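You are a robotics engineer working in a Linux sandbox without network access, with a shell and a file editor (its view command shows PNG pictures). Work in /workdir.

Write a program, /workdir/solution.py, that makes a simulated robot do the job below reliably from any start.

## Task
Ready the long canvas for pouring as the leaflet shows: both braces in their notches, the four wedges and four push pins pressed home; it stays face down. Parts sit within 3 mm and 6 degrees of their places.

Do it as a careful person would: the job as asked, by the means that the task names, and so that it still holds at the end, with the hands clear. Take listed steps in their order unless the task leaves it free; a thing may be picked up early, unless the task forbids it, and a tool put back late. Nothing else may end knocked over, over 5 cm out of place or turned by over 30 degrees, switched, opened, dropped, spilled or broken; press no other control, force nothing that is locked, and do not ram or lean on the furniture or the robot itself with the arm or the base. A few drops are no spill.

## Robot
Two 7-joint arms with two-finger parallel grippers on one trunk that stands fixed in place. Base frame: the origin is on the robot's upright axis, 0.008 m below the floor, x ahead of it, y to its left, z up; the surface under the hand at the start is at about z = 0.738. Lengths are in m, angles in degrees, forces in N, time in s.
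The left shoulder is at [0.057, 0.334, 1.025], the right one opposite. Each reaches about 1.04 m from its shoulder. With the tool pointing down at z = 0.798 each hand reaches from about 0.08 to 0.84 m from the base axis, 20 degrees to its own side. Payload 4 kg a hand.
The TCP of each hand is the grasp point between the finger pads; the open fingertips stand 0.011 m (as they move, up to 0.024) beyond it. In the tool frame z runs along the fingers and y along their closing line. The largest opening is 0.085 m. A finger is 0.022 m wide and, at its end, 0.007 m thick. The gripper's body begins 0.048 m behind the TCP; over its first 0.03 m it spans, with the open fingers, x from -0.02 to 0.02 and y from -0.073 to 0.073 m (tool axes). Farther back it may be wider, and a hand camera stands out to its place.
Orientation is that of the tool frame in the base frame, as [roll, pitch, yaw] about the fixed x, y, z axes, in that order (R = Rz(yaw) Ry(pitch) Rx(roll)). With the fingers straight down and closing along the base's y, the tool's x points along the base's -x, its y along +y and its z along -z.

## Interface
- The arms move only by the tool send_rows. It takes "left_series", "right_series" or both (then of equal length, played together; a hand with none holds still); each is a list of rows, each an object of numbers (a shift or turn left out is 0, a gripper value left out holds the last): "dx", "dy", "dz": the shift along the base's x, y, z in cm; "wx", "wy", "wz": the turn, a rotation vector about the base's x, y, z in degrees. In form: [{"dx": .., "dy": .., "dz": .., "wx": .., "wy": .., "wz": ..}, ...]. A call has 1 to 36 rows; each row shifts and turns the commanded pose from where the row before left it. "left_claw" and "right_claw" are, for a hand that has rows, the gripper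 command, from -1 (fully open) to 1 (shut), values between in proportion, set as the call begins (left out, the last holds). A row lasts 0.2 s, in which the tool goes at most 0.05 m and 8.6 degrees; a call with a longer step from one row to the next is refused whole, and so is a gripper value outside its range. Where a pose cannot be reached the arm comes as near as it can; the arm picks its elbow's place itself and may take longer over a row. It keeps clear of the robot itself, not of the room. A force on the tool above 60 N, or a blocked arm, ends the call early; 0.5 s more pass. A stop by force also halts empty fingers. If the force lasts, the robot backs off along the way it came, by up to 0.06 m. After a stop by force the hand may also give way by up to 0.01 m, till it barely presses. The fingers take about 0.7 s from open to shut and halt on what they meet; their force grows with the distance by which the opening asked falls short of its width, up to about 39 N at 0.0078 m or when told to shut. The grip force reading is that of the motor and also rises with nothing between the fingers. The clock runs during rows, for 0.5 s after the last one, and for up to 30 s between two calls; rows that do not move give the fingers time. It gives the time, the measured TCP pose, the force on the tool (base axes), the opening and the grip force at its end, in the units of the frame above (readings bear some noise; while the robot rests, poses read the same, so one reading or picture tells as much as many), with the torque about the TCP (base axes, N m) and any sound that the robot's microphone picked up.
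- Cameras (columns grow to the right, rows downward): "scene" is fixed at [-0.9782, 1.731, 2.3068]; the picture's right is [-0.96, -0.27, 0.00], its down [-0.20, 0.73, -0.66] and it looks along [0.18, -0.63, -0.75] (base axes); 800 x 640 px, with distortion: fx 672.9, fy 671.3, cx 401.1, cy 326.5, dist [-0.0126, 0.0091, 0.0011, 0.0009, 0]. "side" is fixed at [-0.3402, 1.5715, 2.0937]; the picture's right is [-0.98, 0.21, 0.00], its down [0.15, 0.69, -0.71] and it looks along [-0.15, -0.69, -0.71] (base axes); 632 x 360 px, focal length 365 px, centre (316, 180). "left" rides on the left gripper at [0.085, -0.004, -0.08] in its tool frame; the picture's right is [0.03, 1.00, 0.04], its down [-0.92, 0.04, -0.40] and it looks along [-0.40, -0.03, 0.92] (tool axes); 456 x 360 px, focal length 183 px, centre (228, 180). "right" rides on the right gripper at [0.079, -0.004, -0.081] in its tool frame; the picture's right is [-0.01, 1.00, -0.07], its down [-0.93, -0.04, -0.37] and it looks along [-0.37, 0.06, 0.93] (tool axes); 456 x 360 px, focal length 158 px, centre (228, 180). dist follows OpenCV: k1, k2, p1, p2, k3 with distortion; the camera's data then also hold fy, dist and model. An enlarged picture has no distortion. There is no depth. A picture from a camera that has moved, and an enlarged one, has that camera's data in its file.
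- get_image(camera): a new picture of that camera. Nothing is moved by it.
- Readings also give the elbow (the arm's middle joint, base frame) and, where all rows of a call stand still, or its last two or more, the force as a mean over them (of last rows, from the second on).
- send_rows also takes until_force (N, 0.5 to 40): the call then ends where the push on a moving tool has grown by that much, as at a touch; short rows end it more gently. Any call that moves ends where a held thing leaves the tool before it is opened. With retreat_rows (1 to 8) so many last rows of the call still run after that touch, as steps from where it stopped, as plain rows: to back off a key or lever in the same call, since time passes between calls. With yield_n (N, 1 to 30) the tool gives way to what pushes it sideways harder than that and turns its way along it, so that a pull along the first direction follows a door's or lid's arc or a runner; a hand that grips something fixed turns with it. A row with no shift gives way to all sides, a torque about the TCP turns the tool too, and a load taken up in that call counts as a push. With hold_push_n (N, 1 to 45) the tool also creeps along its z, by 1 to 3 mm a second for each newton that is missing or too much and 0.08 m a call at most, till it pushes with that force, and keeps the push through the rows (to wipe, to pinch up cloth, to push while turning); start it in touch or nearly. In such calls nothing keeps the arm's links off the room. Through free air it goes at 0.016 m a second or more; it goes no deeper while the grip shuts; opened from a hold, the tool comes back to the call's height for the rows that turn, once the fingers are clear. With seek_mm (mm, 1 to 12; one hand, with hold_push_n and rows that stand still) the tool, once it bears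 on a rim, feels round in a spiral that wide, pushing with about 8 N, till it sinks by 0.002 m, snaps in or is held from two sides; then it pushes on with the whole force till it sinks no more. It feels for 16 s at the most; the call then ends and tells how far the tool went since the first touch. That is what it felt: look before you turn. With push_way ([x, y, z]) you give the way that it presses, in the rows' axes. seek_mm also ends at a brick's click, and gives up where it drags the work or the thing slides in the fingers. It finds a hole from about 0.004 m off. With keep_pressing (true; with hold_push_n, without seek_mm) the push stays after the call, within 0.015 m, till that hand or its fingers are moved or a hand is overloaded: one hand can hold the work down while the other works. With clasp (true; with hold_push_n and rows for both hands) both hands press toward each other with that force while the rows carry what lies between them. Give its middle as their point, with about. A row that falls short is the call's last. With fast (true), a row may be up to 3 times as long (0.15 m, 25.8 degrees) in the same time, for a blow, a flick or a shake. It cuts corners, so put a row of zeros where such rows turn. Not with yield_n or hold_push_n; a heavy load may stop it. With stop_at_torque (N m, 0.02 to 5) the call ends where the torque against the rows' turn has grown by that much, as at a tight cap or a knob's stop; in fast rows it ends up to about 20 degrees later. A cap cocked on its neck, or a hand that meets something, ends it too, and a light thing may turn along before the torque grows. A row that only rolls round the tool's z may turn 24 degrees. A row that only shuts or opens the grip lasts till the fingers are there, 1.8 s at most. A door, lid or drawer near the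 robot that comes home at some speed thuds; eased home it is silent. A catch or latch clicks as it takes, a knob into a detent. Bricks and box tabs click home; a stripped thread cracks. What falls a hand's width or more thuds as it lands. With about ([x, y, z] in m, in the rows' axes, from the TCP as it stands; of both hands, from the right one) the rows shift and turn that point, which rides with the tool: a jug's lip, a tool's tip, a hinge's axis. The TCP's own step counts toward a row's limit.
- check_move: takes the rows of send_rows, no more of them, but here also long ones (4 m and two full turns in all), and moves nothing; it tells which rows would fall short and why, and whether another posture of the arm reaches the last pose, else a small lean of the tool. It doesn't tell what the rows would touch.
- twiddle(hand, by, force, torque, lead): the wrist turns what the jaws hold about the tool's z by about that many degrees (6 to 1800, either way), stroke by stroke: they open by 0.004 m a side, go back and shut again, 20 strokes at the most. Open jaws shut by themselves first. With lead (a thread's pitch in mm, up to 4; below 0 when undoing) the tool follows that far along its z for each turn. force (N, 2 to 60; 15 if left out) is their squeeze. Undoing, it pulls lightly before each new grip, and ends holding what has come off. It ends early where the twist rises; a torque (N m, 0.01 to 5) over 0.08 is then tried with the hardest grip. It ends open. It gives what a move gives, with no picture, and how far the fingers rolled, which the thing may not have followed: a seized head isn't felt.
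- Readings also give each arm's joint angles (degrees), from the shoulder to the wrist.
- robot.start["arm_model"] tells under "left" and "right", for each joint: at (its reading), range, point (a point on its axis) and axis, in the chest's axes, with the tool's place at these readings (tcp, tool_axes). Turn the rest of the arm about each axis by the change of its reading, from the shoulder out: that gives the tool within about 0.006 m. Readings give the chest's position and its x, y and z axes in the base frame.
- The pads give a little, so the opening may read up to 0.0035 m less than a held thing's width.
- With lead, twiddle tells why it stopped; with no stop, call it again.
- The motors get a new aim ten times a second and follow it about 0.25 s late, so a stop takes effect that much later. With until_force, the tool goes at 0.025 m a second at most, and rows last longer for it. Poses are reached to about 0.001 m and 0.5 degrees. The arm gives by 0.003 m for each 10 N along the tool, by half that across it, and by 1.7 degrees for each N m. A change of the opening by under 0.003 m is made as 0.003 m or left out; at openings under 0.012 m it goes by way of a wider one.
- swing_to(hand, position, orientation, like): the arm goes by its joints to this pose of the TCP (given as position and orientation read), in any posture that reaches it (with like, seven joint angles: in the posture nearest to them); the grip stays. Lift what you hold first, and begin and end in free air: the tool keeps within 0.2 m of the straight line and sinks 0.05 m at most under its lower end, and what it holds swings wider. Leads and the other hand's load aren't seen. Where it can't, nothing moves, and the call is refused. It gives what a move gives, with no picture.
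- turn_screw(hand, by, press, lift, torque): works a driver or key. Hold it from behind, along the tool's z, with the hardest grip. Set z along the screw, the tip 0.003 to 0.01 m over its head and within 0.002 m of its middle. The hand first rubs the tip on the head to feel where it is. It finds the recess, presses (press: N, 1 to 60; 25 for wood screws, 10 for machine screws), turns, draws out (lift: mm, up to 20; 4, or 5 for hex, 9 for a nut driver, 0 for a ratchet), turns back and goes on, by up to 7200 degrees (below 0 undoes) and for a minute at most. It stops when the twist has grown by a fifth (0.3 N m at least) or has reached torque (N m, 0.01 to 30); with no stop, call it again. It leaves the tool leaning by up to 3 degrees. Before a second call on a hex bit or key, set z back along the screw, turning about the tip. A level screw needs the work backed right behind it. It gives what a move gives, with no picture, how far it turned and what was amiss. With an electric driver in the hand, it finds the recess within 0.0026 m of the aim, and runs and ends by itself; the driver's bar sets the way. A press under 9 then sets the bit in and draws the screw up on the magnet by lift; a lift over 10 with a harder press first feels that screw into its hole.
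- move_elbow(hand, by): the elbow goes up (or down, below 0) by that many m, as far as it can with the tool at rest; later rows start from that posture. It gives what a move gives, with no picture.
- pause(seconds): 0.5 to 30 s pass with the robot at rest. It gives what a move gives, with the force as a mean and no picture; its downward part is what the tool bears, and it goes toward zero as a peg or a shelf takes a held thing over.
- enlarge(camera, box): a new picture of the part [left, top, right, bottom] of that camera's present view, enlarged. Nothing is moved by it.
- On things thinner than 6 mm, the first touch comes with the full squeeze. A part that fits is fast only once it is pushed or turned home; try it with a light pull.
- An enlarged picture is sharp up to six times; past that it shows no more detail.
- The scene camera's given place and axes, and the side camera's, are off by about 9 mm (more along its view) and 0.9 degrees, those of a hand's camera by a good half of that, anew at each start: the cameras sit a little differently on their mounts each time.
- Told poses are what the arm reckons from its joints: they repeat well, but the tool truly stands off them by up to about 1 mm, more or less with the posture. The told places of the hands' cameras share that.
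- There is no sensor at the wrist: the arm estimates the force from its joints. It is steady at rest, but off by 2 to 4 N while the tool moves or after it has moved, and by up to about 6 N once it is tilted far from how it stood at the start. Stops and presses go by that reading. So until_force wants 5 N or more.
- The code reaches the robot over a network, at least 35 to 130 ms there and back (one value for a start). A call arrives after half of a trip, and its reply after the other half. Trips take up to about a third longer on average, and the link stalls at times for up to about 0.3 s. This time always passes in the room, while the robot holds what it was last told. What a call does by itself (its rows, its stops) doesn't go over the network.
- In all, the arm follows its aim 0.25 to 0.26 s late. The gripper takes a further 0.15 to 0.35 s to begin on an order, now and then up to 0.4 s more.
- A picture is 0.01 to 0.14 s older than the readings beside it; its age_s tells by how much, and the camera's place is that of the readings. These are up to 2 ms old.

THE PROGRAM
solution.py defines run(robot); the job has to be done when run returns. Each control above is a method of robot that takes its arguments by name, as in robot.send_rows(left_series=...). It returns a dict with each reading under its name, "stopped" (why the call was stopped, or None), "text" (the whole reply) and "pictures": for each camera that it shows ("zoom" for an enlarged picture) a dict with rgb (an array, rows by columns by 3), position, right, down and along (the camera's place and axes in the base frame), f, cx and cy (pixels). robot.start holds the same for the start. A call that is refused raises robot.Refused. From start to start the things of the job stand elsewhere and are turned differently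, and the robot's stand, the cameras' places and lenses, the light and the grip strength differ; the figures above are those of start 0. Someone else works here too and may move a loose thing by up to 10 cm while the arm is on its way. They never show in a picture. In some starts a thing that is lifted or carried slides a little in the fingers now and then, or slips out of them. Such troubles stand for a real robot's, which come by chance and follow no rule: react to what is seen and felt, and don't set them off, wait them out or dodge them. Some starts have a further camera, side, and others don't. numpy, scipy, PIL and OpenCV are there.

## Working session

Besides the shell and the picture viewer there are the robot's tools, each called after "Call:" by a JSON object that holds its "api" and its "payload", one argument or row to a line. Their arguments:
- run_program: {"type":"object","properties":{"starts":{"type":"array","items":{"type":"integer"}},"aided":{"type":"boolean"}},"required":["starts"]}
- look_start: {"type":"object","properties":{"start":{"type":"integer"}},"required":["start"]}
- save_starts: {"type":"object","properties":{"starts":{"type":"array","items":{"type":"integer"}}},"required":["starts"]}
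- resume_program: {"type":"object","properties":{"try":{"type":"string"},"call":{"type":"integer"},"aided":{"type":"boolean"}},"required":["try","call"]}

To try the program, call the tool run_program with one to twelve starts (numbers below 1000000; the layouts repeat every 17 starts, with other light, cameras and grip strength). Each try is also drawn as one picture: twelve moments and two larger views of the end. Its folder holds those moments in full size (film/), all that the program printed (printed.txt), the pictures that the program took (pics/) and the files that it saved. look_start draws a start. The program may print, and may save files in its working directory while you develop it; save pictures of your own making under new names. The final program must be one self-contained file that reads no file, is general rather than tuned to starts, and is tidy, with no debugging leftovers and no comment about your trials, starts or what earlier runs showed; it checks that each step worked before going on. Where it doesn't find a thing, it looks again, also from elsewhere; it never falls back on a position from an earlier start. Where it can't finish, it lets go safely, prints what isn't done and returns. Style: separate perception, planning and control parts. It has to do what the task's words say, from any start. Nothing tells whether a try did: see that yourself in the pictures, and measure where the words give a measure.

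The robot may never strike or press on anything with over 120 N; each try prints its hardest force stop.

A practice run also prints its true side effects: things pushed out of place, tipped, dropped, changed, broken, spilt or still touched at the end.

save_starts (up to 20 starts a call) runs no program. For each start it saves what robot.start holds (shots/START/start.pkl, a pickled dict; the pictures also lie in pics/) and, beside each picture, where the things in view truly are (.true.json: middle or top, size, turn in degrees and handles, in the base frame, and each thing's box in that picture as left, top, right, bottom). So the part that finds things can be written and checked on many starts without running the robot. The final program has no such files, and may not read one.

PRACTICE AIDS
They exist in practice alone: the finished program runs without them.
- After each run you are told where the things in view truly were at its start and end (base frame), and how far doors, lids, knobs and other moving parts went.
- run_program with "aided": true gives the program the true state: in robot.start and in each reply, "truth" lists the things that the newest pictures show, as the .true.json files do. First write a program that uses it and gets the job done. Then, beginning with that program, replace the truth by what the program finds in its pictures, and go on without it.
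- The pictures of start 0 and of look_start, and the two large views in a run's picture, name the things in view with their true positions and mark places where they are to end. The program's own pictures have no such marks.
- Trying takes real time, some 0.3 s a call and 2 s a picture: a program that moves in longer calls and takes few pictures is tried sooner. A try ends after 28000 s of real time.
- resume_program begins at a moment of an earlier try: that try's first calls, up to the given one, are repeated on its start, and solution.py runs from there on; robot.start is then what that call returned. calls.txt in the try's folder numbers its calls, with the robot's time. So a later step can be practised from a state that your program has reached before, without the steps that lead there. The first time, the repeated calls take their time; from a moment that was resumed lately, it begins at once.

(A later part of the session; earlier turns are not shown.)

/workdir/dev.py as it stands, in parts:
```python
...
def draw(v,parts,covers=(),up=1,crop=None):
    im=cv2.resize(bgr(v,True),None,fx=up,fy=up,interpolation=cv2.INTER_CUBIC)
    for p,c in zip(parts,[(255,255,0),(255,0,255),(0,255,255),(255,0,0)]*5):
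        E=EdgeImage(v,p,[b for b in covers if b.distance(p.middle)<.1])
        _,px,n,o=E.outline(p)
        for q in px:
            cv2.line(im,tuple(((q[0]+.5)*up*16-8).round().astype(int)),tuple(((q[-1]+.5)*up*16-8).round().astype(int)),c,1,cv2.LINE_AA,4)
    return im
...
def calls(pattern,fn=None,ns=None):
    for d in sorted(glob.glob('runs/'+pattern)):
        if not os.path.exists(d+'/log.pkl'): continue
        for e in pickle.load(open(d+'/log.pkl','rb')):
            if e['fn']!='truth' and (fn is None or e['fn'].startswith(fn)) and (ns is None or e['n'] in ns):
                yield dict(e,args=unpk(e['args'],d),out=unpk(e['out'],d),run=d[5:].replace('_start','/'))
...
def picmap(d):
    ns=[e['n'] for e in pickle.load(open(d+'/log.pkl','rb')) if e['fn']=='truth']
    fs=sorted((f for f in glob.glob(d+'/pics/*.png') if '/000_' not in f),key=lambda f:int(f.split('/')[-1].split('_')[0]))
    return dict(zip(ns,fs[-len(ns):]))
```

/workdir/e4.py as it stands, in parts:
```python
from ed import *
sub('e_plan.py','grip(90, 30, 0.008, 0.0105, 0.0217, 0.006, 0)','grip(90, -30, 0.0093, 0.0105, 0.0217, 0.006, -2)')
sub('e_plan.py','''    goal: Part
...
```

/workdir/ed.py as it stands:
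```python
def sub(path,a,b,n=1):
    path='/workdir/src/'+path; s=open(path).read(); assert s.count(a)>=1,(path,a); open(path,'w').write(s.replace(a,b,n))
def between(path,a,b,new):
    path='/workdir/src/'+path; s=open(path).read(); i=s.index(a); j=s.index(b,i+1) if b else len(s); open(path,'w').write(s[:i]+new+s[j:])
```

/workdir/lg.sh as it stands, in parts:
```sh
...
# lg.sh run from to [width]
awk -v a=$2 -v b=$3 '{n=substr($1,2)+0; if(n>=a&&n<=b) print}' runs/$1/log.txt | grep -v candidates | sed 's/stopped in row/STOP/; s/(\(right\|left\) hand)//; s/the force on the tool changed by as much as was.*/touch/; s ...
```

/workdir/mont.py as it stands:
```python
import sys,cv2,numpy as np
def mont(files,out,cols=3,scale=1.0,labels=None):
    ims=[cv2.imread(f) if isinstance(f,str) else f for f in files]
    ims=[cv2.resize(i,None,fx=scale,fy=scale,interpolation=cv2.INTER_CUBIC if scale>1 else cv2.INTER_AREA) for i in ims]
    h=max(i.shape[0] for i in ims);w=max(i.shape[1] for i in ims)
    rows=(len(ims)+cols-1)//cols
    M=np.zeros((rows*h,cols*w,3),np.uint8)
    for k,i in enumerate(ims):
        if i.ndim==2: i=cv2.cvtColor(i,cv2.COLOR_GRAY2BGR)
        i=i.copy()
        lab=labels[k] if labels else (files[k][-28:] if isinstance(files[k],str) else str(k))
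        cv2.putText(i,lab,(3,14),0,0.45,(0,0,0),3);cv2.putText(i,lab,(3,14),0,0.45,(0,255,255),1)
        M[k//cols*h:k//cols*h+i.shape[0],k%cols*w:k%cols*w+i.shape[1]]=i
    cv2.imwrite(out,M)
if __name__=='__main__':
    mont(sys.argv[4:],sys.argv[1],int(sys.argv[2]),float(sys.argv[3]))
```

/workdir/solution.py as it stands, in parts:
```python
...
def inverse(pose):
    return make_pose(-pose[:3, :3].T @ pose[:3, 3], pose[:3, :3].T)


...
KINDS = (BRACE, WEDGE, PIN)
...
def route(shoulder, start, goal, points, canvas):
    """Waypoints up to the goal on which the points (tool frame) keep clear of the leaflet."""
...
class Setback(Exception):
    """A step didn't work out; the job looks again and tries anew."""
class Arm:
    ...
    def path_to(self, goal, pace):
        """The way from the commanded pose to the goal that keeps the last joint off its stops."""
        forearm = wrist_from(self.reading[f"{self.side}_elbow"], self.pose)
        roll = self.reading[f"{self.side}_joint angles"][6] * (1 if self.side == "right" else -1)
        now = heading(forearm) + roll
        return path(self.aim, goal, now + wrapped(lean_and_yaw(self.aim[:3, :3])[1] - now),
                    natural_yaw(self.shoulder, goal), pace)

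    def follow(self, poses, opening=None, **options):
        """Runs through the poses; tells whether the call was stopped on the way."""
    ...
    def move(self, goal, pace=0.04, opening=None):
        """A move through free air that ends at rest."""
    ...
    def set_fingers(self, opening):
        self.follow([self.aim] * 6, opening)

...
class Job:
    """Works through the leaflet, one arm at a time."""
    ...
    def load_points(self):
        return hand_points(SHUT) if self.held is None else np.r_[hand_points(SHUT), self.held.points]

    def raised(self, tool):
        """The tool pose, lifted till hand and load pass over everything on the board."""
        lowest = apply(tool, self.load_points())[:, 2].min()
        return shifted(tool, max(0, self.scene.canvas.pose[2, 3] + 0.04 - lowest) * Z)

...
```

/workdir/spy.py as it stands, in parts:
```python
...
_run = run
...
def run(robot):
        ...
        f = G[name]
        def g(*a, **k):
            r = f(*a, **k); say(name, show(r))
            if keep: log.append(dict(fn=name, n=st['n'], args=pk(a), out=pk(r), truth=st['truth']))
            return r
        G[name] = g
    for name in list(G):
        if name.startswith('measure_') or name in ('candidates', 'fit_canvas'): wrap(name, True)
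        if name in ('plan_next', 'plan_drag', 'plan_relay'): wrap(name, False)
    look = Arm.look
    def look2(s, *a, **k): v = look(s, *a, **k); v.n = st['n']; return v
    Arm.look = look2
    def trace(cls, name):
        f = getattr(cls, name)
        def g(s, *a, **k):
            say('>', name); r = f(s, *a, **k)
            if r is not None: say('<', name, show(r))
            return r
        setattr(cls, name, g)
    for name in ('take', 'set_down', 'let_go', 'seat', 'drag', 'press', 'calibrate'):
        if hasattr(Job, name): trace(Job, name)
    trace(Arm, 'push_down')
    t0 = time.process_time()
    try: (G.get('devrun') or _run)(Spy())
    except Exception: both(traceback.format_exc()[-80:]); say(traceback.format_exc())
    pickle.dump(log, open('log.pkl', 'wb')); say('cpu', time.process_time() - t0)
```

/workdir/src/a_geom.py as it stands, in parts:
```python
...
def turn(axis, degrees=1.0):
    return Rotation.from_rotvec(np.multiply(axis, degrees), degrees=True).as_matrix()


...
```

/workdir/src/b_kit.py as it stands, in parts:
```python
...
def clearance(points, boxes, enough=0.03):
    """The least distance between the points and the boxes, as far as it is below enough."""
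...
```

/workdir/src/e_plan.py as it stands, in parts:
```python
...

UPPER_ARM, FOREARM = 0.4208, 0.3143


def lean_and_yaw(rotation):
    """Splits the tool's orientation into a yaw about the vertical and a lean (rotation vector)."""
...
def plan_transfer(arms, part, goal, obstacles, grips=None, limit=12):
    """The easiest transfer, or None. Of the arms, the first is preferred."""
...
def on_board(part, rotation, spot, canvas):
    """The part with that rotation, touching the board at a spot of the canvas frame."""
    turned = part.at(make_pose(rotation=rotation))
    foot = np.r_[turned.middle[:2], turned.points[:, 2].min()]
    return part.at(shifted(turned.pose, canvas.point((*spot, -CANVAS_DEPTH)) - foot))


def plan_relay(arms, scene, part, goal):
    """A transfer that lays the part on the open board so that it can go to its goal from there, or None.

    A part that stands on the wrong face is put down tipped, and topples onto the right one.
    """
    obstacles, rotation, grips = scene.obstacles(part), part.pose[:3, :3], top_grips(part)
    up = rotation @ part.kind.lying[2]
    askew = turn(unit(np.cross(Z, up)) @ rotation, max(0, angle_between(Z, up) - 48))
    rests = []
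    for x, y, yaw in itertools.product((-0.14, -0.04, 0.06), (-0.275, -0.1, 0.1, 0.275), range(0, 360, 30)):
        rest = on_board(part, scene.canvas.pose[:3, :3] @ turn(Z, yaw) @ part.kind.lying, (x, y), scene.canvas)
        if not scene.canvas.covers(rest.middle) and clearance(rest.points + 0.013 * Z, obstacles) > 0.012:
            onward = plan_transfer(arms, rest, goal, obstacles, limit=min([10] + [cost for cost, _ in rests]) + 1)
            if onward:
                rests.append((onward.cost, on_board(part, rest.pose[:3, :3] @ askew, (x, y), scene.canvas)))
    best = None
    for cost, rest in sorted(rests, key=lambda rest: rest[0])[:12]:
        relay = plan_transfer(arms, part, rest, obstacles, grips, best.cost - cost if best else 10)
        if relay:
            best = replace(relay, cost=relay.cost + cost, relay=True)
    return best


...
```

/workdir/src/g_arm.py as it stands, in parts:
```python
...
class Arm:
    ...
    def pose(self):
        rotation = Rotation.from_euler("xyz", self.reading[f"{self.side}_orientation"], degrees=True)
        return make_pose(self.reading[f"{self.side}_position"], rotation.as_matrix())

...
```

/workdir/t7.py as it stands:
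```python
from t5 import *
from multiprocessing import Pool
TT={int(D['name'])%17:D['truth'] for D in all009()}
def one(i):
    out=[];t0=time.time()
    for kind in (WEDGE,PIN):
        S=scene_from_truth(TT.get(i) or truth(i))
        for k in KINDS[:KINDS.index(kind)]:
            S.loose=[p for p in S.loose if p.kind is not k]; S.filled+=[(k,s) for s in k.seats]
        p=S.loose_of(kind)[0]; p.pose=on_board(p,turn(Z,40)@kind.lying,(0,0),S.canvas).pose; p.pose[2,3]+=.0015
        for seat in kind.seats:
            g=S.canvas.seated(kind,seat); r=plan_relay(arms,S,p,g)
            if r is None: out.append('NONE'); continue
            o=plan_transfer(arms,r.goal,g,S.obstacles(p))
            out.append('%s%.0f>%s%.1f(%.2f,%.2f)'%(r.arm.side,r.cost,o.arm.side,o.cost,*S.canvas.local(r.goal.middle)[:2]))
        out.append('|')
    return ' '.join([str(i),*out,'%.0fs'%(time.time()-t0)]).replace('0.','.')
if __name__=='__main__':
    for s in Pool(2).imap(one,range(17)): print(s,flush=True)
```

```bash
cd /workdir && python3 - <<'EOF'
from ed import *
between('e_plan.py','    for x, y, yaw in itertools.product((-0.14','    best = None','''    for spot, yaw in itertools.product(OPEN_SPOTS, range(0, 360, 15)):
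        rest = on_board(part, scene.canvas.pose[:3, :3] @ turn(Z, yaw) @ part.kind.lying, spot, scene.canvas)
        if clearance(rest.points + 0.009 * Z, obstacles) > 0.008:
            onward = plan_transfer(arms, rest, goal, obstacles, limit=min([10] + [cost for cost, _ in rests]) + 1)
            if onward:
                rests.append((onward.cost, on_board(part, rest.pose[:3, :3] @ askew, spot, scene.canvas)))
''')
sub('e_plan.py','''UPPER_ARM, FOREARM = 0.4208, 0.3143
''','''UPPER_ARM, FOREARM = 0.4208, 0.3143
OPEN_SPOTS = [(x, side * y) for side in (-1, 1)  # on the board round the canvas, in the canvas frame
              for x, y in ((0.06, 0.275), (-0.04, 0.275), (-0.14, 0.275), (-0.15, 0.37), (-0.15, 0.1))]
''')
EOF
timeout 570 python3 t7.py | sed 's/([^)]*)//g'
```

```text
0 R7>R6.0 R7>R6.1 R9>L7.8 R10>L9.0 | R4>R3.6 R4>R3.4 R3>R2.8 R3>R2.9 | 8s
1 R7>R6.1 R7>R6.2 R7>R6.7 R9>L8.4 | R4>R3.6 R3>R3.1 R3>R2.7 R4>R3.3 | 10s
2 R7>R6.0 R7>R6.0 R9>L7.7 R9>L8.4 | R4>R3.7 R4>R3.4 R3>R2.9 R3>R3.2 | 8s
3 R7>R5.9 R7>R5.9 R7>R6.5 R9>L8.0 | R4>R3.7 R4>R3.2 R3>R3.0 R4>R3.3 | 8s
4 R6>R5.7 R6>R5.8 R9>L9.0 NONE | R5>R4.3 R4>R4.1 R4>R3.5 R4>R3.7 | 7s
5 R7>R5.9 R7>R6.0 R7>R6.4 R9>L8.0 | R4>R4.2 R4>R3.6 R4>R3.3 R4>R3.9 | 9s
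6 R7>R6.0 R7>R6.0 R8>R7.3 R10>L9.3 | R4>R3.5 R3>R3.0 R3>R2.6 R3>R3.0 | 8s
7 R7>R6.0 R7>R6.1 R9>L8.0 NONE | R4>R4.0 R4>R3.7 R3>R3.1 R4>R3.4 | 8s
8 R6>R5.9 R6>R5.9 R9>L8.0 NONE | R5>R4.3 R4>R4.1 R4>R3.6 R4>R3.8 | 8s
9 R6>R5.7 R6>R5.7 R7>R6.6 R9>L7.9 | R4>R4.2 R4>R3.6 R4>R3.3 R4>R3.7 | 8s
10 R8>R7.2 R8>R7.0 R9>L8.2 NONE | R4>R3.2 R4>R3.3 R3>R2.9 R3>R2.9 | 8s
11 R7>R6.0 R7>R6.3 R8>L7.5 NONE | R4>R3.8 R4>R3.6 R4>R3.2 R4>R3.2 | 8s
12 R6>R5.9 R7>R6.0 R9>L7.9 R10>L8.9 | R5>R4.2 R4>R4.0 R4>R3.6 R4>R3.9 | 9s
13 R7>R6.3 R7>R6.3 R10>L9.4 NONE | R4>R3.8 R4>R3.7 R4>R3.2 R4>R3.3 | 8s
14 R7>R6.0 R7>R6.1 R9>L8.4 NONE | R4>R3.8 R4>R3.6 R3>R3.1 R4>R3.3 | 8s
15 R8>L7.2 R8>L7.1 R8>R7.2 R8>L7.7 | R4>R3.4 R3>R3.0 R3>R2.8 R3>R2.9 | 8s
16 R7>R6.1 R7>R6.1 R9>L8.4 NONE | R4>R3.7 R4>R3.6 R3>R3.0 R4>R3.2 | 8s
```

```bash
cd /workdir && cat > drop.py <<'EOF'


def devrun(robot):
    rng = np.random.default_rng(int(abs(robot.start['right_position'][0]) * 1e4) + SEED)
    todo = {k: sorted(rng.choice(len(k.seats), n, replace=False) + np.arange(n)) for k, n in zip(KINDS, DROPS)}
    count = {k: 0 for k in KINDS}
    insert = Job.insert
    def insert2(self, goal, seat):
        k = goal.kind; count[k] += 1
        if count[k] - 1 in todo[k]:
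            arm = self.arm
            end = self.raised(goal.pose @ inverse(self.held.pose))
            stops = route(arm.shoulder, arm.aim, end, self.load_points(), self.scene.canvas)
            for s in stops[:-1]: arm.move(s, 0.025)
            P = arm.path_to(end, 0.025); n = rng.integers(0, len(P))
            if n: arm.follow(P[:n])
            arm.follow((P[n:] + [P[-1]] * 3)[:3], 0.045); arm.set_fingers(0)
            raise Setback('DEV DROP ' + k.name)
        return insert(self, goal, seat)
    Job.insert = insert2
    _run(robot)
EOF
sed -i "s/if name in ('plan_next', 'plan_drag', 'plan_relay')/if name in ('plan_next', 'plan_drag', 'sits_well')/; s/for name in ('take', 'set_down', 'let_go', 'seat', 'drag', 'press', 'calibrate')/for name in ('take', 'set_down', 'let_go', 'insert', 'drag', 'press', 'calibrate', 'lay_out', 'is_home', 'change_arms')/" spy.py
cat > mk.sh <<'EOF'
#!/bin/bash
# mk.sh [drops seed]
cat src/*.py spy.py > solution.py
if [ -n "$1" ]; then cat drop.py >> solution.py; echo "DROPS=($1); SEED=${2:-0}" >> solution.py; fi
python3 -c "import solution"
EOF
chmod +x mk.sh; ./mk.sh 1,1,1
```

```text
(no output)
```

Call:
{"api": "run_program", "payload": {
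  "starts": [13,16],
  "aided": true
}}

```text
start 13: the program ran to its end; ended at 945 s after 573 calls; force stops 0; side effects: none; picture: runs/012_start13/film.png
truly, at the start (base frame, m): canvas brace middle [0.404, -0.105, 0.762], turned -107.0 degrees; canvas brace middle [0.33, -0.848, 0.757], turned 129.0 degrees; canvas wedge middle [0.421, -0.042, 0.774], turned 74.0 degrees; giant push pin middle [0.244, -0.702, 0.775], turned -94.0 degrees; canvas wedge middle [0.474, -0.055, 0.774], turned 76.0 degrees; giant push pin middle [0.304, -0.736, 0.776], turned -104.0 degrees; canvas wedge middle [0.527, -0.068, 0.774], turned 76.0 degrees; giant push pin middle [0.357, -0.749, 0.776], turned -104.0 degrees; canvas wedge middle [0.58, -0.081, 0.774], turned 76.0 degrees; giant push pin middle [0.41, -0.763, 0.776], turned -104.0 degrees
truly, at the end (base frame, m): canvas brace middle [0.44, -0.339, 0.776], turned -104.0 degrees; canvas brace middle [0.407, -0.47, 0.776], turned -104.0 degrees; canvas wedge middle [0.359, -0.319, 0.783], turned 76.0 degrees; giant push pin middle [0.244, -0.702, 0.775], turned -94.0 degrees; canvas wedge middle [0.326, -0.45, 0.783], turned -104.0 degrees; giant push pin middle [0.36, -0.113, 0.767], turned -137.0 degrees; canvas wedge middle [0.488, -0.49, 0.783], turned -104.0 degrees; giant push pin middle [0.542, -0.251, 0.79], turned -43.0 degrees; canvas wedge middle [0.521, -0.36, 0.783], turned 76.0 degrees; giant push pin middle [0.41, -0.763, 0.776], turned -104.0 degrees; long blank canvas middle [0.423, -0.405, 0.769], turned -104.0 degrees; canvas work board middle [0.404, -0.399, 0.754], turned -104.0 degrees
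88 Setback: the right arm fell short of a pose
92 Setback: the fingers met something on their way to the brace
109 Setback: DEV DROP brace
216 Setback: DEV DROP wedge
254 Setback: the right arm fell short of a pose
424 Setback: DEV DROP push pin
535 Setback: the push pin didn't go in
552 Setback: the right arm fell short of a pose
556 Setback: the right arm fell short of a pose
560 Setback: the right arm fell short of a pose
564 Setback: the right arm fell short of a pose
568 Setback: the right arm fell short of a pose
572 Setback: the right arm fell short of a pose
572 Stopped: no way was found to seat another push pin
573 Not in place: 3 push pin(s)

start 16: the program ran to its end; ended at 1903 s after 1049 calls; force stops 2, the hardest at 62 N; side effects: none; picture: runs/012_start16/film.png
truly, at the start (base frame, m): canvas brace middle [0.392, 0.017, 0.753], turned 70.0 degrees; canvas brace middle [0.484, -0.513, 0.753], turned -76.0 degrees; canvas wedge middle [0.395, 0.088, 0.765], turned -90.0 degrees; giant push pin middle [0.421, -0.61, 0.766], turned -88.0 degrees; canvas wedge middle [0.45, 0.09, 0.765], turned -90.0 degrees; giant push pin middle [0.475, -0.608, 0.766], turned -88.0 degrees; canvas wedge middle [0.504, 0.091, 0.765], turned -89.0 degrees; giant push pin middle [0.529, -0.606, 0.766], turned -88.0 degrees; canvas wedge middle [0.558, 0.093, 0.765], turned 92.0 degrees; giant push pin middle [0.583, -0.605, 0.766], turned -179.0 degrees; long blank canvas middle [0.497, -0.258, 0.76], turned -88.0 degrees; canvas work board middle [0.477, -0.259, 0.745], turned -88.0 degrees; canvas leaflet middle [0.764, -0.227, 0.866], turned -88.0 degrees
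truly, at the end (base frame, m): canvas brace middle [0.499, -0.324, 0.766], turned 92.0 degrees; canvas brace middle [0.494, -0.19, 0.766], turned -88.0 degrees; canvas wedge middle [0.416, -0.327, 0.774], turned 92.0 degrees; giant push pin middle [0.426, -0.437, 0.78], turned -88.0 degrees; canvas wedge middle [0.577, -0.187, 0.774], turned -88.0 degrees; giant push pin middle [0.374, -0.534, 0.758], turned 132.0 degrees; canvas wedge middle [0.582, -0.321, 0.774], turned 92.0 degrees; giant push pin middle [0.581, -0.431, 0.78], turned -57.0 degrees; canvas wedge middle [0.411, -0.194, 0.774], turned 93.0 degrees; giant push pin middle [0.567, -0.077, 0.781], turned -118.0 degrees
139 Setback: DEV DROP brace
224 Setback: DEV DROP wedge
400 Setback: DEV DROP push pin
529 Setback: the right arm stopped in row 3 (right hand): the force on the tool passed its lim
655 Setback: the right arm stopped in row 3 (right hand): the force on the tool passed its lim
1048 Stopped: no way was found to seat another push pin
1049 Not in place: 1 push pin(s)
```

```bash
cd /workdir && grep -v '  \. ' runs/012_start13/log.txt | grep -v candidates | awk '{n=substr($1,2)+0; if((n>=10&&n<=125)||(n>=215&&n<=290)) print}' | cut -c1-175; awk '{n=substr($1,2)+0; if(n>=83&&n<=92) print}' runs/012_start13/log.txt | grep '  \. ' | cut -c1-260
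```

```text
[12] fit_canvas (<canvas [ 0.423  -0.4029  0.7782] -14.06 0.9967 [([0.423, -0.404], 0.784)]> [-0.0045 -0.0003 -0.0024] [0.0001 0.0001 0.0001 0.0001 0.0001 0.0001])
[15] fit_canvas (<canvas [ 0.423  -0.4048  0.7803] -13.82 1.0036 [([0.423, -0.404], 0.784)]> [-0.0046  0.0016 -0.0064] [0.     0.0001 0.0001 0.0001 0.0001 0.0002 0.0001 0.0001
[20] fit_canvas (<canvas [ 0.4231 -0.4048  0.7823] -14.06 1.0024 [([0.423, -0.404], 0.784)]> [-0.0047  0.0012 -0.0076] [0.0001 0.0001 0.0001 0.0001 0.0003 0.0003 0.0001 0.0001
[22] fit_canvas (<canvas [ 0.4231 -0.4047  0.7813] -13.97 1.0040 [([0.423, -0.404], 0.784)]> [-0.005   0.0013 -0.007 ] [0.0002 0.0002 0.0003 0.0001 0.0003 0.0003 0.0002 0.0003
[24] fit_canvas (<canvas [ 0.4231 -0.4047  0.7813] -13.97 1.0037 [([0.423, -0.404], 0.784)]> [-0.0051  0.0012 -0.0069] [0.0001 0.0002 0.0003 0.0001 0.0003 0.0003 0.0002 0.0003
[26] fit_canvas (<canvas [ 0.4231 -0.4047  0.7812] -13.94 1.0036 [([0.423, -0.404], 0.784)]> [-0.0052  0.0011 -0.0067] [0.0001 0.0002 0.0003 0.0001 0.0003 0.0003 0.0003 0.0003
[28] fit_canvas (<canvas [ 0.423  -0.4046  0.7813] -13.97 1.0031 [([0.423, -0.404], 0.784)]> [-0.0051  0.0012 -0.0067] [0.0001 0.0002 0.0002 0.0001 0.0003 0.0004 0.0003 0.0004
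[30] fit_canvas (<canvas [ 0.423  -0.4046  0.7816] -14.00 1.0027 [([0.423, -0.404], 0.784)]> [-0.0051  0.0012 -0.0069] [0.     0.0002 0.0002 0.0001 0.0003 0.0004 0.0004 0.0005
[32] fit_canvas (<canvas [ 0.4229 -0.4045  0.7815] -14.03 1.0026 [([0.423, -0.404], 0.784)]> [-0.0052  0.0013 -0.0067] [0.     0.0003 0.0002 0.0001 0.0003 0.0004 0.0006 0.0006
[40] fit_canvas (<canvas [ 0.4227 -0.4043  0.7815] -14.07 1.0030 [([0.423, -0.404], 0.784)]> [-0.0052  0.0013 -0.0067] [0.0001 0.     0.0001 0.0001])
[64] measure_loose <brace [ 0.4042 -0.1057  0.7597] yaw 163.0 tilt 1.0 s 0.90 err [ 0.2 -0.7 -2.3] tyaw -107.0 ttilt 0>
[68] measure_loose <brace [ 0.329  -0.8484  0.7565] yaw 37.8 tilt 10.5 s 0.89 err [-1.  -0.4 -0.5] tyaw 129.0 ttilt 9>
[72] measure_loose <wedge [ 0.4215 -0.0423  0.7732] yaw 74.6 tilt 0.2 s 0.73 err [ 0.5 -0.3 -0.8] tyaw 74.0 ttilt 0>
[76] measure_loose <wedge [ 0.5802 -0.0823  0.7731] yaw 76.8 tilt 1.7 s 0.72 err [ 0.2 -1.3 -0.9] tyaw 76.0 ttilt 0>
[80] measure_loose <wedge [ 0.4741 -0.0549  0.7728] yaw 76.8 tilt 2.3 s 0.74 err [ 0.1  0.1 -1.2] tyaw 76.0 ttilt 0>
[84] measure_loose <wedge [ 0.527  -0.0683  0.7728] yaw 76.8 tilt 2.2 s 0.73 err [-0.  -0.3 -1.2] tyaw 76.0 ttilt 0>
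[88] !! Setback: the right arm fell short of a pose
[88] plan_next (<brace [ 0.4042 -0.1057  0.7597] yaw 163.0 tilt 1.0 s 0.90 err [ 0.2 -0.7 -2.3] tyaw -107.0 ttilt 0> (0 -0.0667 0 0) <right cost 0.2 grip [0.     0.     0.0112
[88] > take
[90] measure_again <brace [ 0.4036 -0.105   0.7598] yaw 163.0 tilt 1.4 s 0.88 err [-0.4  0.  -2.2] tyaw -107.0 ttilt 0>
[92] !! Setback: the fingers met something on their way to the brace
[99] measure_loose <brace [ 0.4697 -0.1547  0.7609] yaw 163.3 tilt 0.2 s 0.90 err [-0.3  0.3 -1.1] tyaw -107.0 ttilt 0>
[99] plan_next (<brace [ 0.4697 -0.1547  0.7609] yaw 163.3 tilt 0.2 s 0.90 err [-0.3  0.3 -1.1] tyaw -107.0 ttilt 0> (0 0.0667 0 0) <right cost 0.2 grip [0.     0.     0.0112]
[99] > take
[101] measure_again <brace [ 0.4694 -0.1546  0.7607] yaw 163.5 tilt 1.5 s 0.88 err [-0.6  0.4 -1.3] tyaw -107.0 ttilt 0>
[109] !! Setback: DEV DROP brace
[115] measure_loose <brace [ 0.4545 -0.2414  0.7905] yaw 166.4 tilt 0.2 s 0.89 err [-0.5 -0.4 -0.5] tyaw -104.0 ttilt 0>
[115] plan_next (<brace [ 0.4545 -0.2414  0.7905] yaw 166.4 tilt 0.2 s 0.89 err [-0.5 -0.4 -0.5] tyaw -104.0 ttilt 0> (0 0.0667 0 0) <right cost 0.1 grip [0.     0.     0.0112
[115] > take
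[117] measure_again <brace [ 0.4545 -0.241   0.7905] yaw 166.5 tilt 1.8 s 0.87 err [-0.5  0.  -0.5] tyaw -104.0 ttilt 0>
[121] > insert
[121] > set_down
[123] measure_held <brace [ 0.3909 -0.3271  0.8297] yaw -13.9 tilt 0.1 s 0.78 err [-0.1 -0.1 -1.3] tyaw -104.0 ttilt 2>
[216] !! Setback: DEV DROP wedge
[222] measure_loose <wedge [ 0.5632 -0.0474  0.768 ] yaw -106.0 tilt 91.3 s 0.26 err [ 37.2  37.6 -17. ] tyaw 69.0 ttilt 0>
[226] measure_loose <wedge [ 0.6642 -0.2452  0.744 ] yaw 74.3 tilt 91.0 s 0.33 err [144.2 114.8 -39. ] tyaw 76.0 ttilt 0>
[250] measure_loose <wedge [ 0.5267 -0.0853  0.7837] yaw 69.7 tilt 0.2 s 0.73 err [ 0.7 -0.3 -1.3] tyaw 69.0 ttilt 0>
[254] !! Setback: the right arm fell short of a pose
[254] plan_next (<wedge [ 0.5267 -0.0853  0.7837] yaw 69.7 tilt 0.2 s 0.73 err [ 0.7 -0.3 -1.3] tyaw 69.0 ttilt 0> (0.0832 -0.0667 0.0146 90) <right cost 0.4 grip [0.     0.  
[254] > take
[256] measure_again <wedge [ 0.5271 -0.0849  0.7832] yaw 69.4 tilt 0.5 s 0.84 err [ 1.1  0.1 -1.8] tyaw 69.0 ttilt 0>
[260] > insert
[260] > set_down
[262] measure_held <wedge [ 0.4887 -0.4901  0.8365] yaw -103.9 tilt 0.3 s 0.67 err [ 0.7 -0.1 -1.5] tyaw -104.0 ttilt 1>
[264] > push_down
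[268] > let_go
[271] > is_home
[275] measure_seated <wedge [ 0.488  -0.4901  0.7823] yaw 75.7 tilt 1.2 s 0.70 err [ 1.   0.9 -0.7] tyaw -104.0 ttilt 0>
[275] sits_well True
[275] < is_home True
[283] fit_canvas (<canvas [ 0.4234 -0.4049  0.7815] -14.13 1.0032 [([0.423, -0.405], 0.784)]> [-0.0052  0.0013 -0.0067] [0.0001 0.0001 0.0001 0.0001])
[283] plan_next (<wedge [ 0.4215 -0.0423  0.7732] yaw 74.6 tilt 0.2 s 0.73 err [ 0.5 -0.3 -0.8] tyaw 74.0 ttilt 0> (-0.0832 0.0667 0.0146 90) <right cost 0.4 grip [0.     0.  
[283] > take
[285] measure_again <wedge [ 0.4216 -0.0407  0.7732] yaw 74.6 tilt 0.1 s 0.77 err [ 0.6  1.3 -0.8] tyaw 74.0 ttilt 0>
[289] > insert
[289] > set_down
[83]   . 138.4 r [0.4495, -0.0814, 0.8728] [163.0, -5.7, 30.8] F [1.3, 0.7, 0.3] w 0.0035 q [ 73  36  43 104  -9  44   0] 
[85]   . 145.9 r [0.324, -0.3516, 0.8751] [178.8, -16.1, -14.5] F [1.4, 2.9, 1.5] w 0.0035 q [-66  26 -87 145  67  40 -88]  right hand out of reach, approached as far as the arm can: row 8 (row 8: joint 4 at its end (1 is at the shoulder); short by 0.018 m and
[86]   . 147.2 r [0.3243, -0.3511, 0.875] [178.7, -16.2, -14.5] F [1.1, 2.2, 1.3] w 0.0035 q [-63  17 -76 145  59  28 -77]  right hand out of reach, approached as far as the arm can: row 1
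[87]   . 148.3 r [0.3213, -0.3622, 0.8762] [179.3, -15.7, -16.2] F [0.6, 1.1, 1.3] w 0.0035 q [-70  25 -87 145  64  37 -83]  right hand out of reach, approached as far as the arm can: row 1 (row 1: joint 4 at its end (1 is at the shoulder); short by 0.025 m an
[88]   . 149.8 r [0.3214, -0.3623, 0.8762] [179.3, -15.7, -16.2] F [1.2, 0.9, 1.0] w 0.0035 q [-67  14 -74 145  52  25 -68]  right hand out of reach, approached as far as the arm can: row 1
[89]   . 152.3 r [0.4039, -0.1047, 0.8453] [179.0, -0.2, -17.0] F [1.1, 1.5, 0.3] w 0.0415 q [ -3  44 -58 108  46  56 -94] 
[91]   . 154.6 r [0.4032, -0.1044, 0.8012] [179.0, -0.7, -16.9] F [0.3, 0.6, -0.3] w 0.0415 q [  0  47 -52 110  51  50 -98] 
[92]   . 156.7 r [0.4034, -0.1042, 0.7912] [178.9, -0.6, -16.9] F [0.5, 0.9, 0.4] w 0.0415 q [  1  48 -51 111  52  49 -98] stopped in row 8 (right hand): the force on the tool changed by as much as was asked; the commanded pose now lies on the row's line, as f
```

```bash
cd /workdir && cat > ev.sh <<'EOF'
#!/bin/bash
# ev.sh run from to [width] : events only
grep -v '  \. ' runs/$1/log.txt | grep -v 'candidates\|fit_canvas\|> set_down\|> let_go\|> is_home\|> insert\|> take\|sits_well' | awk -v a=$2 -v b=$3 '{n=substr($1,2)+0; if(n>=a&&n<=b) print}' | sed 's/measure_//; s/push pin/pin/; s/plan_next (<[^>]*>/plan/; s/  */ /g' | cut -c1-${4:-150}
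EOF
chmod +x ev.sh; ./ev.sh 012_start13 424 560; echo; ./ev.sh 012_start16 400 560
```

```text
[424] !! Setback: DEV DROP pin
[430] loose <pin [ 0.3715 -0.6828 0.765 ] yaw 24.7 tilt 95.1 s 0.66 err [ 0.5 0.2 -2. ] tyaw -46.0 ttilt 97>
[434] fallen <pin [ 0.3715 -0.6831 0.7664] yaw 115.2 tilt 97.1 s 0.56 err [ 0.5 -0.1 -0.6] tyaw -46.0 ttilt 97>
[434] plan (0.0780 -0.1775 0.0230 0) <right cost 5.2 grip [ 0.0167 0.0063 -0.0168] lean 90 w 0.0336/0.0476>)
[434] > lay_out
[436] again <pin [ 0.368 -0.6795 0.7614] yaw 115.6 tilt 96.9 s 0.73 err [-3. 3.5 -5.6] tyaw -46.0 ttilt 97>
[443] held <pin [ 0.3045 -0.276 0.8349] yaw 119.1 tilt 96.1 s 0.69 err [ 0.5 -0. -1.1] tyaw 36.0 ttilt 95>
[460] loose <pin [ 0.3024 -0.2768 0.7644] yaw 118.5 tilt 94.0 s 0.70 err [-0.6 0.2 -2.6] tyaw 39.0 ttilt 97>
[464] fallen <pin [ 0.3029 -0.2768 0.766 ] yaw 56.0 tilt 96.4 s 0.63 err [-0.1 0.2 -1. ] tyaw 39.0 ttilt 97>
[464] plan (0.0780 -0.1775 0.0230 0) <right cost 5.0 grip [ 0.0184 0. -0.0179] lean 97 w 0.0267/0.0407>)
[464] > lay_out
[466] again <pin [ 0.3015 -0.276 0.7627] yaw 56.1 tilt 96.4 s 0.87 err [-1.5 1. -4.3] tyaw 39.0 ttilt 97>
[473] held <pin [ 0.359 -0.1066 0.8336] yaw 135.7 tilt 95.9 s 0.84 err [ 0. 0.4 -1.4] tyaw 62.0 ttilt 97>
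[490] loose <pin [ 0.36 -0.1059 0.7642] yaw 137.7 tilt 94.7 s 0.70 err [-0. 0.1 -2.8] tyaw 58.0 ttilt 97>
[494] fallen <pin [ 0.3602 -0.106 0.7658] yaw -142.0 tilt 97.2 s 0.61 err [ 0.2 0. -1.2] tyaw 58.0 ttilt 97>
[494] plan (0.0780 -0.1775 0.0230 0) <right cost 5.3 grip [-0.0119 0. 0.0094] lean 30 w 0.0222/0.0362>)
[496] again <pin [ 0.3631 -0.1078 0.7652] yaw -142.1 tilt 97.1 s 0.84 err [ 3.1 -1.8 -1.8] tyaw 58.0 ttilt 97>
[506] held <pin [ 0.454 -0.5963 0.8315] yaw -104.5 tilt 1.5 s 0.02 err [ -3. -38.3 10.5] tyaw 99.0 ttilt 29>
[513] held <pin [ 0.4548 -0.5969 0.8379] yaw -104.1 tilt 0.2 s 0.02 err [ -3.2 -38.9 9.9] tyaw 99.0 ttilt 29>
[518] held <pin [ 0.4546 -0.5968 0.8376] yaw -104.5 tilt 0.5 s 0.02 err [ -3.4 -38.8 9.6] tyaw 99.0 ttilt 28>
[523] held <pin [ 0.4549 -0.5967 0.8388] yaw -104.0 tilt 0.4 s 0.02 err [ -3.1 -38.7 9.8] tyaw 99.0 ttilt 28>
[528] held <pin [ 0.4551 -0.5972 0.8381] yaw -104.2 tilt 0.2 s 0.02 err [ -2.9 -38.2 9.1] tyaw 99.0 ttilt 28>
[533] held <pin [ 0.4551 -0.5977 0.8379] yaw -104.2 tilt 0.2 s 0.02 err [ -2.9 -38.7 9.9] tyaw 99.0 ttilt 28>
[535] !! Setback: the pin didn't go in
[539] held <pin [ 0.3597 -0.1037 0.8354] yaw 1.7 tilt 97.2 s 0.09 err [ -4.3 2.3 -39.6] tyaw 79.0 ttilt 91>
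[552] !! Setback: the right arm fell short of a pose
[556] !! Setback: the right arm fell short of a pose
[560] !! Setback: the right arm fell short of a pose

[400] !! Setback: DEV DROP pin
[406] loose <pin [ 0.4687 -0.5232 0.758 ] yaw 90.4 tilt 96.8 s 0.76 err [-0.3 1.8 0. ] tyaw 26.0 ttilt 97>
[410] fallen <pin [ 0.4688 -0.5234 0.758 ] yaw 127.8 tilt 97.2 s 0.72 err [-0.2 1.6 -0. ] tyaw 26.0 ttilt 97>
[410] plan (-0.0780 -0.1775 0.0230 0) <right cost 0.1 grip [0. 0. 0.0099] lean 0 w 0.0220/0.0360>)
[412] again <pin [ 0.4205 -0.6084 0.7672] yaw 2.2 tilt 0.4 s 0.81 err [-0.5 1.6 1.2] tyaw -88.0 ttilt 0>
[418] held <pin [ 0.4242 -0.4352 0.8331] yaw -28.0 tilt 0.1 s 0.77 err [-1.8 0.8 0.1] tyaw -88.0 ttilt 1>
[420] > push_down
[439] seated <pin [ 0.425 -0.4355 0.782 ] yaw -4.9 tilt 0.3 s 0.84 err [-1. 1.5 2. ] tyaw -88.0 ttilt 0>
[439] < is_home True
[441] plan (-0.0780 0.1775 0.0230 0) <right cost 4.5 grip [ 0.0184 -0. -0.018 ] lean 97 w 0.0265/0.0405>)
[441] > lay_out
[443] again <pin [ 0.4687 -0.5228 0.7575] yaw 127.6 tilt 97.2 s 0.87 err [-0.3 2.2 -0.5] tyaw 26.0 ttilt 97>
[449] held <pin [ 0.371 -0.5306 0.8289] yaw -133.7 tilt 96.1 s 0.77 err [-1. 1.4 0.9] tyaw 151.0 ttilt 95>
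[462] loose <pin [ 0.3726 -0.5319 0.7581] yaw -135.8 tilt 96.1 s 0.79 err [-0.4 1.1 0.1] tyaw 162.0 ttilt 97>
[466] fallen <pin [ 0.3726 -0.532 0.7579] yaw -146.7 tilt 96.2 s 0.75 err [-0.4 1. -0.1] tyaw 162.0 ttilt 97>
[466] plan (-0.0780 0.1775 0.0230 0) <right cost 4.6 grip [ 0.0183 0. -0.0177] lean 96 w 0.0265/0.0405>)
[466] > lay_out
[468] again <pin [ 0.3723 -0.5326 0.7583] yaw -146.2 tilt 96.4 s 0.87 err [-0.7 0.4 0.3] tyaw 162.0 ttilt 97>
[478] held <pin [ 0.3703 -0.5289 0.8292] yaw -132.5 tilt 96.2 s 0.78 err [0.3 1.1 0.2] tyaw 168.0 ttilt 97>
[491] loose <pin [ 0.3707 -0.5313 0.7582] yaw -133.4 tilt 96.5 s 0.79 err [-0.3 1.7 0.2] tyaw -172.0 ttilt 97>
[495] fallen <pin [ 0.3708 -0.5315 0.7578] yaw -56.9 tilt 96.1 s 0.73 err [-0.2 1.5 -0.2] tyaw -172.0 ttilt 97>
[495] plan (-0.0780 0.1775 0.0230 0) <right cost 5.4 grip [ 0.0176 0.0013 -0.0167] lean 90 w 0.0333/0.0473>)
[495] > lay_out
[497] again <pin [ 0.3691 -0.5303 0.7544] yaw -57.0 tilt 96.1 s 0.78 err [-1.9 2.7 -3.6] tyaw -172.0 ttilt 97>
[503] held <pin [ 0.3709 -0.5296 0.8292] yaw -52.7 tilt 95.8 s 0.56 err [-0.1 1.4 0.2] tyaw -101.0 ttilt 96>
[516] loose <pin [ 0.3795 -0.539 0.7582] yaw -147.6 tilt 96.2 s 0.78 err [-0.5 1. 0.2] tyaw -53.0 ttilt 97>
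[520] fallen <pin [ 0.3796 -0.5391 0.758 ] yaw -139.0 tilt 96.4 s 0.74 err [-0.4 0.9 0. ] tyaw -53.0 ttilt 97>
[520] plan (-0.0780 0.1775 0.0230 0) <right cost 5.1 grip [-0.0119 0. 0.0094] lean 30 w 0.0220/0.0360>)
[522] again <pin [ 0.3799 -0.5398 0.7587] yaw -142.1 tilt 96.6 s 0.86 err [-0.1 0.2 0.7] tyaw -53.0 ttilt 97>
[529] !! Setback: the right arm stopped in row 3 (right hand): the force on the tool passed its limit at 62 N (the readings are from after the stop); 
[536] loose <pin [ 0.3775 -0.5363 0.7581] yaw -134.3 tilt 96.2 s 0.79 err [-0.5 1.7 0.1] tyaw -54.0 ttilt 97>
[540] fallen <pin [ 0.3774 -0.5364 0.7582] yaw -63.3 tilt 96.1 s 0.74 err [-0.6 1.6 0.2] tyaw -54.0 ttilt 97>
[540] plan (-0.0780 0.1775 0.0230 0) <right cost 5.4 grip [ 0.0176 0.0013 -0.0167] lean 90 w 0.0333/0.0473>)
[540] > lay_out
[542] again <pin [ 0.3757 -0.5348 0.7543] yaw -63.2 tilt 96.1 s 0.77 err [-2.3 3.2 -3.7] tyaw -54.0 ttilt 97>
[551] held <pin [ 0.3706 -0.5305 0.8283] yaw -53.4 tilt 96.0 s 0.57 err [-0.4 0.5 0.3] tyaw -48.0 ttilt 97>
```

```bash
cd /workdir && cat > t9.py <<'EOF'
from dev import *
ims=[];labs=[]
for pat,ns in (('012_start13',[434,494]),('012_start16',[410,495])):
    for e in calls(pat,'measure_fallen',ns):
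        for v in e['args'][0]:
            ims.append(draw(v,[e['out']])[60:300,100:360]);labs.append('%s %d'%(e['run'],v.n))
mont(ims,'v/a.png',6,1,labs)
EOF
python3 t9.py
```

```text
(no output)
```

View /workdir/v/a.png

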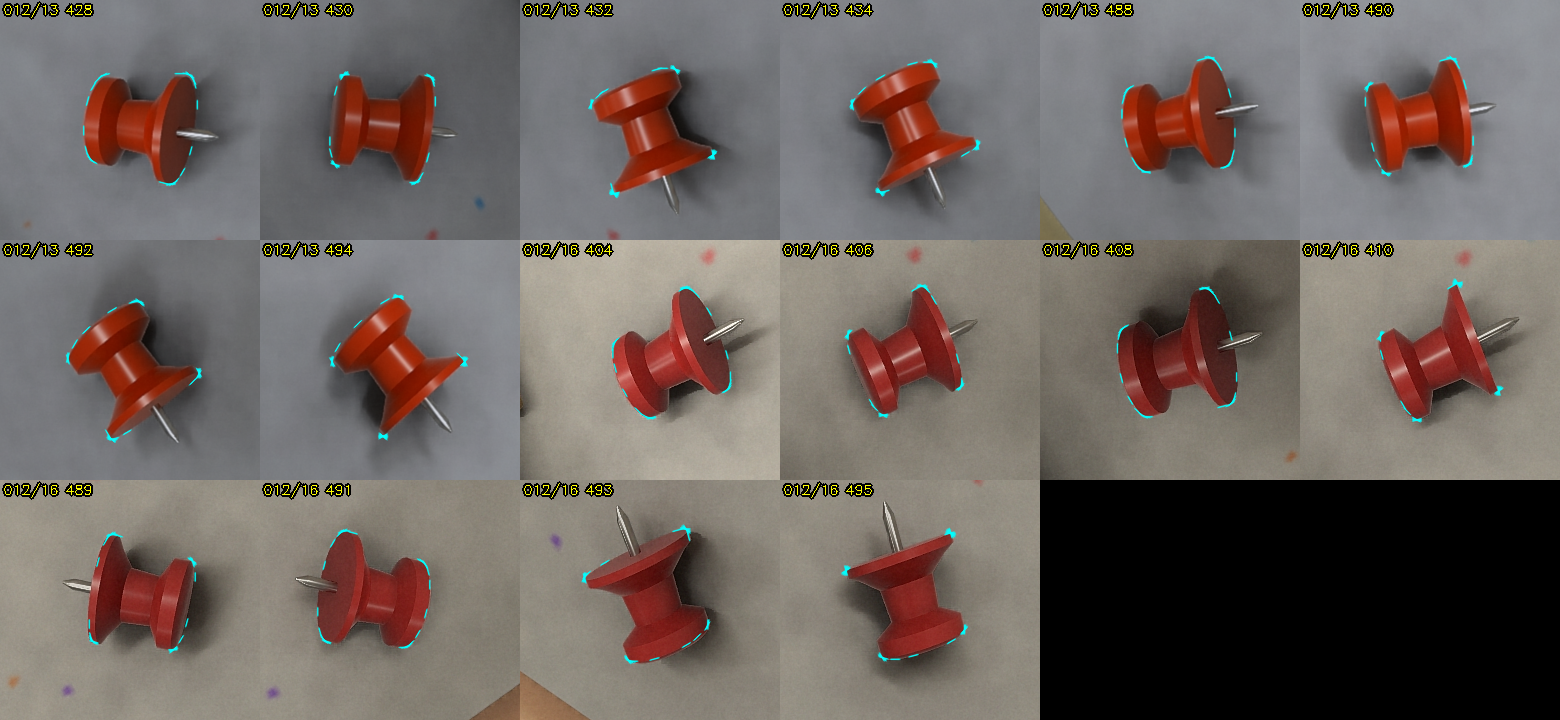

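```bash
cd /workdir && cat > mv.sh <<'EOF'
#!/bin/bash
awk -v a=$2 -v b=$3 '{n=substr($1,2)+0; if(n>=a&&n<=b) print}' runs/$1/log.txt | grep '  \. ' | sed 's/stopped in row/STOP/; s/(\(right\|left\) hand)//; s/the force on the tool changed by as much as was.*/touch/; s/hand out of reach, approached as far as the arm can//; s/(1 is at the shoulder)//; s/, / /g; s/  */ /g' | cut -c1-${4:-190}
EOF
chmod +x mv.sh; ./mv.sh 012_start13 495 506; ./mv.sh 012_start13 540 552; echo; ./mv.sh 012_start16 521 530; cat > pic.py <<'EOF'
from dev import *
d='runs/'+sys.argv[1]; P=picmap(d); ns=[int(n) for n in sys.argv[4:]]
mont([cv2.imread(P[n]) for n in ns],'v/a.png',int(sys.argv[2]),float(sys.argv[3]),[str(n) for n in ns])
EOF
python3 pic.py 012_start13 3 .8 496 506 539
```

```text
[495] . 816.4 r [0.3377 -0.0904 0.8847] [163.1 66.3 122.8] F [-0.3 4.1 0.7] w 0.0367 q [ 92 50 14 112 48 70 16] 
[497] . 819.9 r [0.3383 -0.0912 0.7959] [164.2 66.6 123.7] F [-0.1 2.6 1.3] w 0.0367 q [ 91 62 13 109 48 64 9] 
[498] . 821.0 r [0.3375 -0.0897 0.7962] [164.1 66.6 123.7] F [-0.1 2.6 0.8] w 0.0367 q [ 91 62 13 109 48 64 9] 
[499] . 822.2 r [0.3375 -0.0898 0.7962] [164.1 66.6 123.7] F [0.0 2.6 0.7] w 0.0367 q [ 91 62 13 109 48 64 9] 
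[500] . 825.5 r [0.3386 -0.0882 0.7751] [163.4 66.4 123.0] F [0.2 2.7 1.8] w 0.0367 q [ 91 65 13 107 48 63 8] STOP 14 : touch
[501] . 826.9 r [0.3356 -0.0981 0.7704] [162.5 72.0 120.1] F [-16.4 2.2 43.9] w 0.0395 q [ 91 70 12 104 47 69 7] 
[502] . 829.3 r [0.3355 -0.0932 0.7722] [162.1 72.2 120.6] F [-15.2 10.0 47.0] w 0.0205 q [ 91 70 12 104 47 69 7] 
[503] . 833.8 r [0.3392 -0.0885 0.8752] [163.9 66.3 123.7] F [1.1 3.4 0.3] w 0.0205 q [ 91 51 13 111 48 70 15] 
[504] . 841.6 r [0.451 -0.492 0.8497] [170.7 -30.9 -73.0] F [0.6 1.4 -2.0] w 0.0205 q [ 32 39 46 117 9 31 -77] 
[505] . 843.6 r [0.4667 -0.5475 0.847] [179.5 -31.4 -104.2] F [0.7 1.4 -1.0] w 0.0205 q [ 23 46 49 105 -2 40 -87] 
[540] . 895.7 r [0.3391 -0.0936 0.7927] [164.4 66.3 124.1] F [-0.6 3.3 1.4] w 0.0205 q [ 91 62 12 110 49 64 8] 
[541] . 896.9 r [0.3391 -0.0935 0.7928] [164.3 66.3 124.0] F [-0.6 3.3 1.4] w 0.0205 q [ 91 62 12 110 49 64 8] 
[542] . 898.0 r [0.339 -0.0942 0.7936] [163.2 66.3 123.0] F [-0.6 3.2 0.2] w 0.0205 q [ 91 62 12 110 49 64 8] 
[543] . 899.2 r [0.339 -0.0942 0.7936] [163.2 66.3 123.0] F [-0.6 3.2 0.3] w 0.0205 q [ 91 62 12 110 49 64 8] 
[544] . 900.4 r [0.3399 -0.0947 0.7936] [163.2 66.3 123.0] F [-0.7 3.4 0.5] w 0.0205 q [ 91 62 12 110 49 64 8] 
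[545] . 903.4 r [0.3397 -0.0944 0.7757] [163.1 66.3 122.9] F [0.1 4.1 1.2] w 0.0205 q [ 91 65 12 109 49 63 6] STOP 12 : touch
[546] . 905.7 r [0.3397 -0.0944 0.7757] [163.1 66.3 122.9] F [0.0 4.3 0.3] w 0.0307 q [ 91 65 12 109 49 63 6] 
[547] . 907.3 r [0.3379 -0.097 0.7949] [163.1 66.3 122.9] F [0.5 4.0 0.4] w 0.0307 q [ 91 62 12 110 49 64 7] 
[548] . 910.6 r [0.3378 -0.097 0.884] [163.1 66.4 122.9] F [0.5 3.2 0.7] w 0.0307 q [ 91 49 12 113 49 71 14] 
[549] . 916.8 r [0.3042 -0.2619 0.8845] [140.3 8.3 60.6] F [0.9 2.0 0.6] w 0.0035 q [ 14 54 -86 145 63 99 -87] right : row 14 (row 14: joint 4 at its end ; short by 0.012 m and 5.0 degrees)
[550] . 918.4 r [0.3045 -0.261 0.8846] [140.1 8.4 60.6] F [0.2 1.6 -1.1] w 0.0035 q [ 18 38 -68 145 66 80 -76] right : row 1
[551] . 919.3 r [0.3039 -0.2622 0.8849] [140.2 8.4 60.1] F [0.6 1.6 -1.0] w 0.0035 q [ 15 45 -77 145 65 88 -81] right : row 1 (row 1: joint 4 at its end ; short by 0.012 m and 5.0 degrees)
[552] . 920.5 r [0.3044 -0.2619 0.8848] [140.1 8.4 60.1] F [0.4 1.6 -0.8] w 0.0035 q [ 18 37 -67 145 66 79 -76] right : row 1

[521] . 881.5 r [0.3593 -0.5582 0.8765] [179.8 66.6 -139.4] F [0.5 0.7 1.7] w 0.0359 q [ 73 -58 142 113 -31 56 -39] 
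[523] . 884.9 r [0.3592 -0.5577 0.7895] [179.8 66.6 -139.4] F [-1.7 -2.3 2.2] w 0.0359 q [ 75 -70 146 110 -28 50 -33] 
[524] . 886.1 r [0.3592 -0.5578 0.7896] [179.9 66.6 -139.3] F [-1.7 -2.3 2.2] w 0.0359 q [ 75 -70 146 110 -28 50 -33] 
[525] . 887.4 r [0.3592 -0.5578 0.7897] [-179.9 66.1 -139.1] F [-1.9 -1.7 1.8] w 0.0359 q [ 75 -69 146 110 -28 50 -33] 
[526] . 888.6 r [0.3592 -0.5577 0.7897] [-179.9 66.1 -139.2] F [-2.0 -1.8 1.8] w 0.0359 q [ 75 -69 146 110 -28 50 -33] 
[527] . 889.8 r [0.3594 -0.5571 0.7886] [179.8 66.6 -139.3] F [-1.6 -0.4 1.2] w 0.0359 q [ 75 -70 146 110 -28 50 -33] 
[528] . 893.5 r [0.3593 -0.5573 0.7651] [-180.0 66.7 -139.3] F [-1.8 -0.8 3.2] w 0.0359 q [ 75 -73 146 109 -27 48 -32] STOP 15 : touch
[529] . 894.6 r [0.3584 -0.5566 0.7645] [-178.0 69.9 -136.5] F [-2.6 1.9 3.2] w 0.0289 q [ 74 -76 146 106 -26 51 -31] STOP 3 : the force on the tool passed its limit at 62 N (the readings ar
[530] . 898.6 r [0.3589 -0.5567 0.8819] [-177.8 69.5 -136.3] F [-1.1 -1.8 3.5] w 0.0356 q [ 72 -60 140 112 -31 58 -38] 
```

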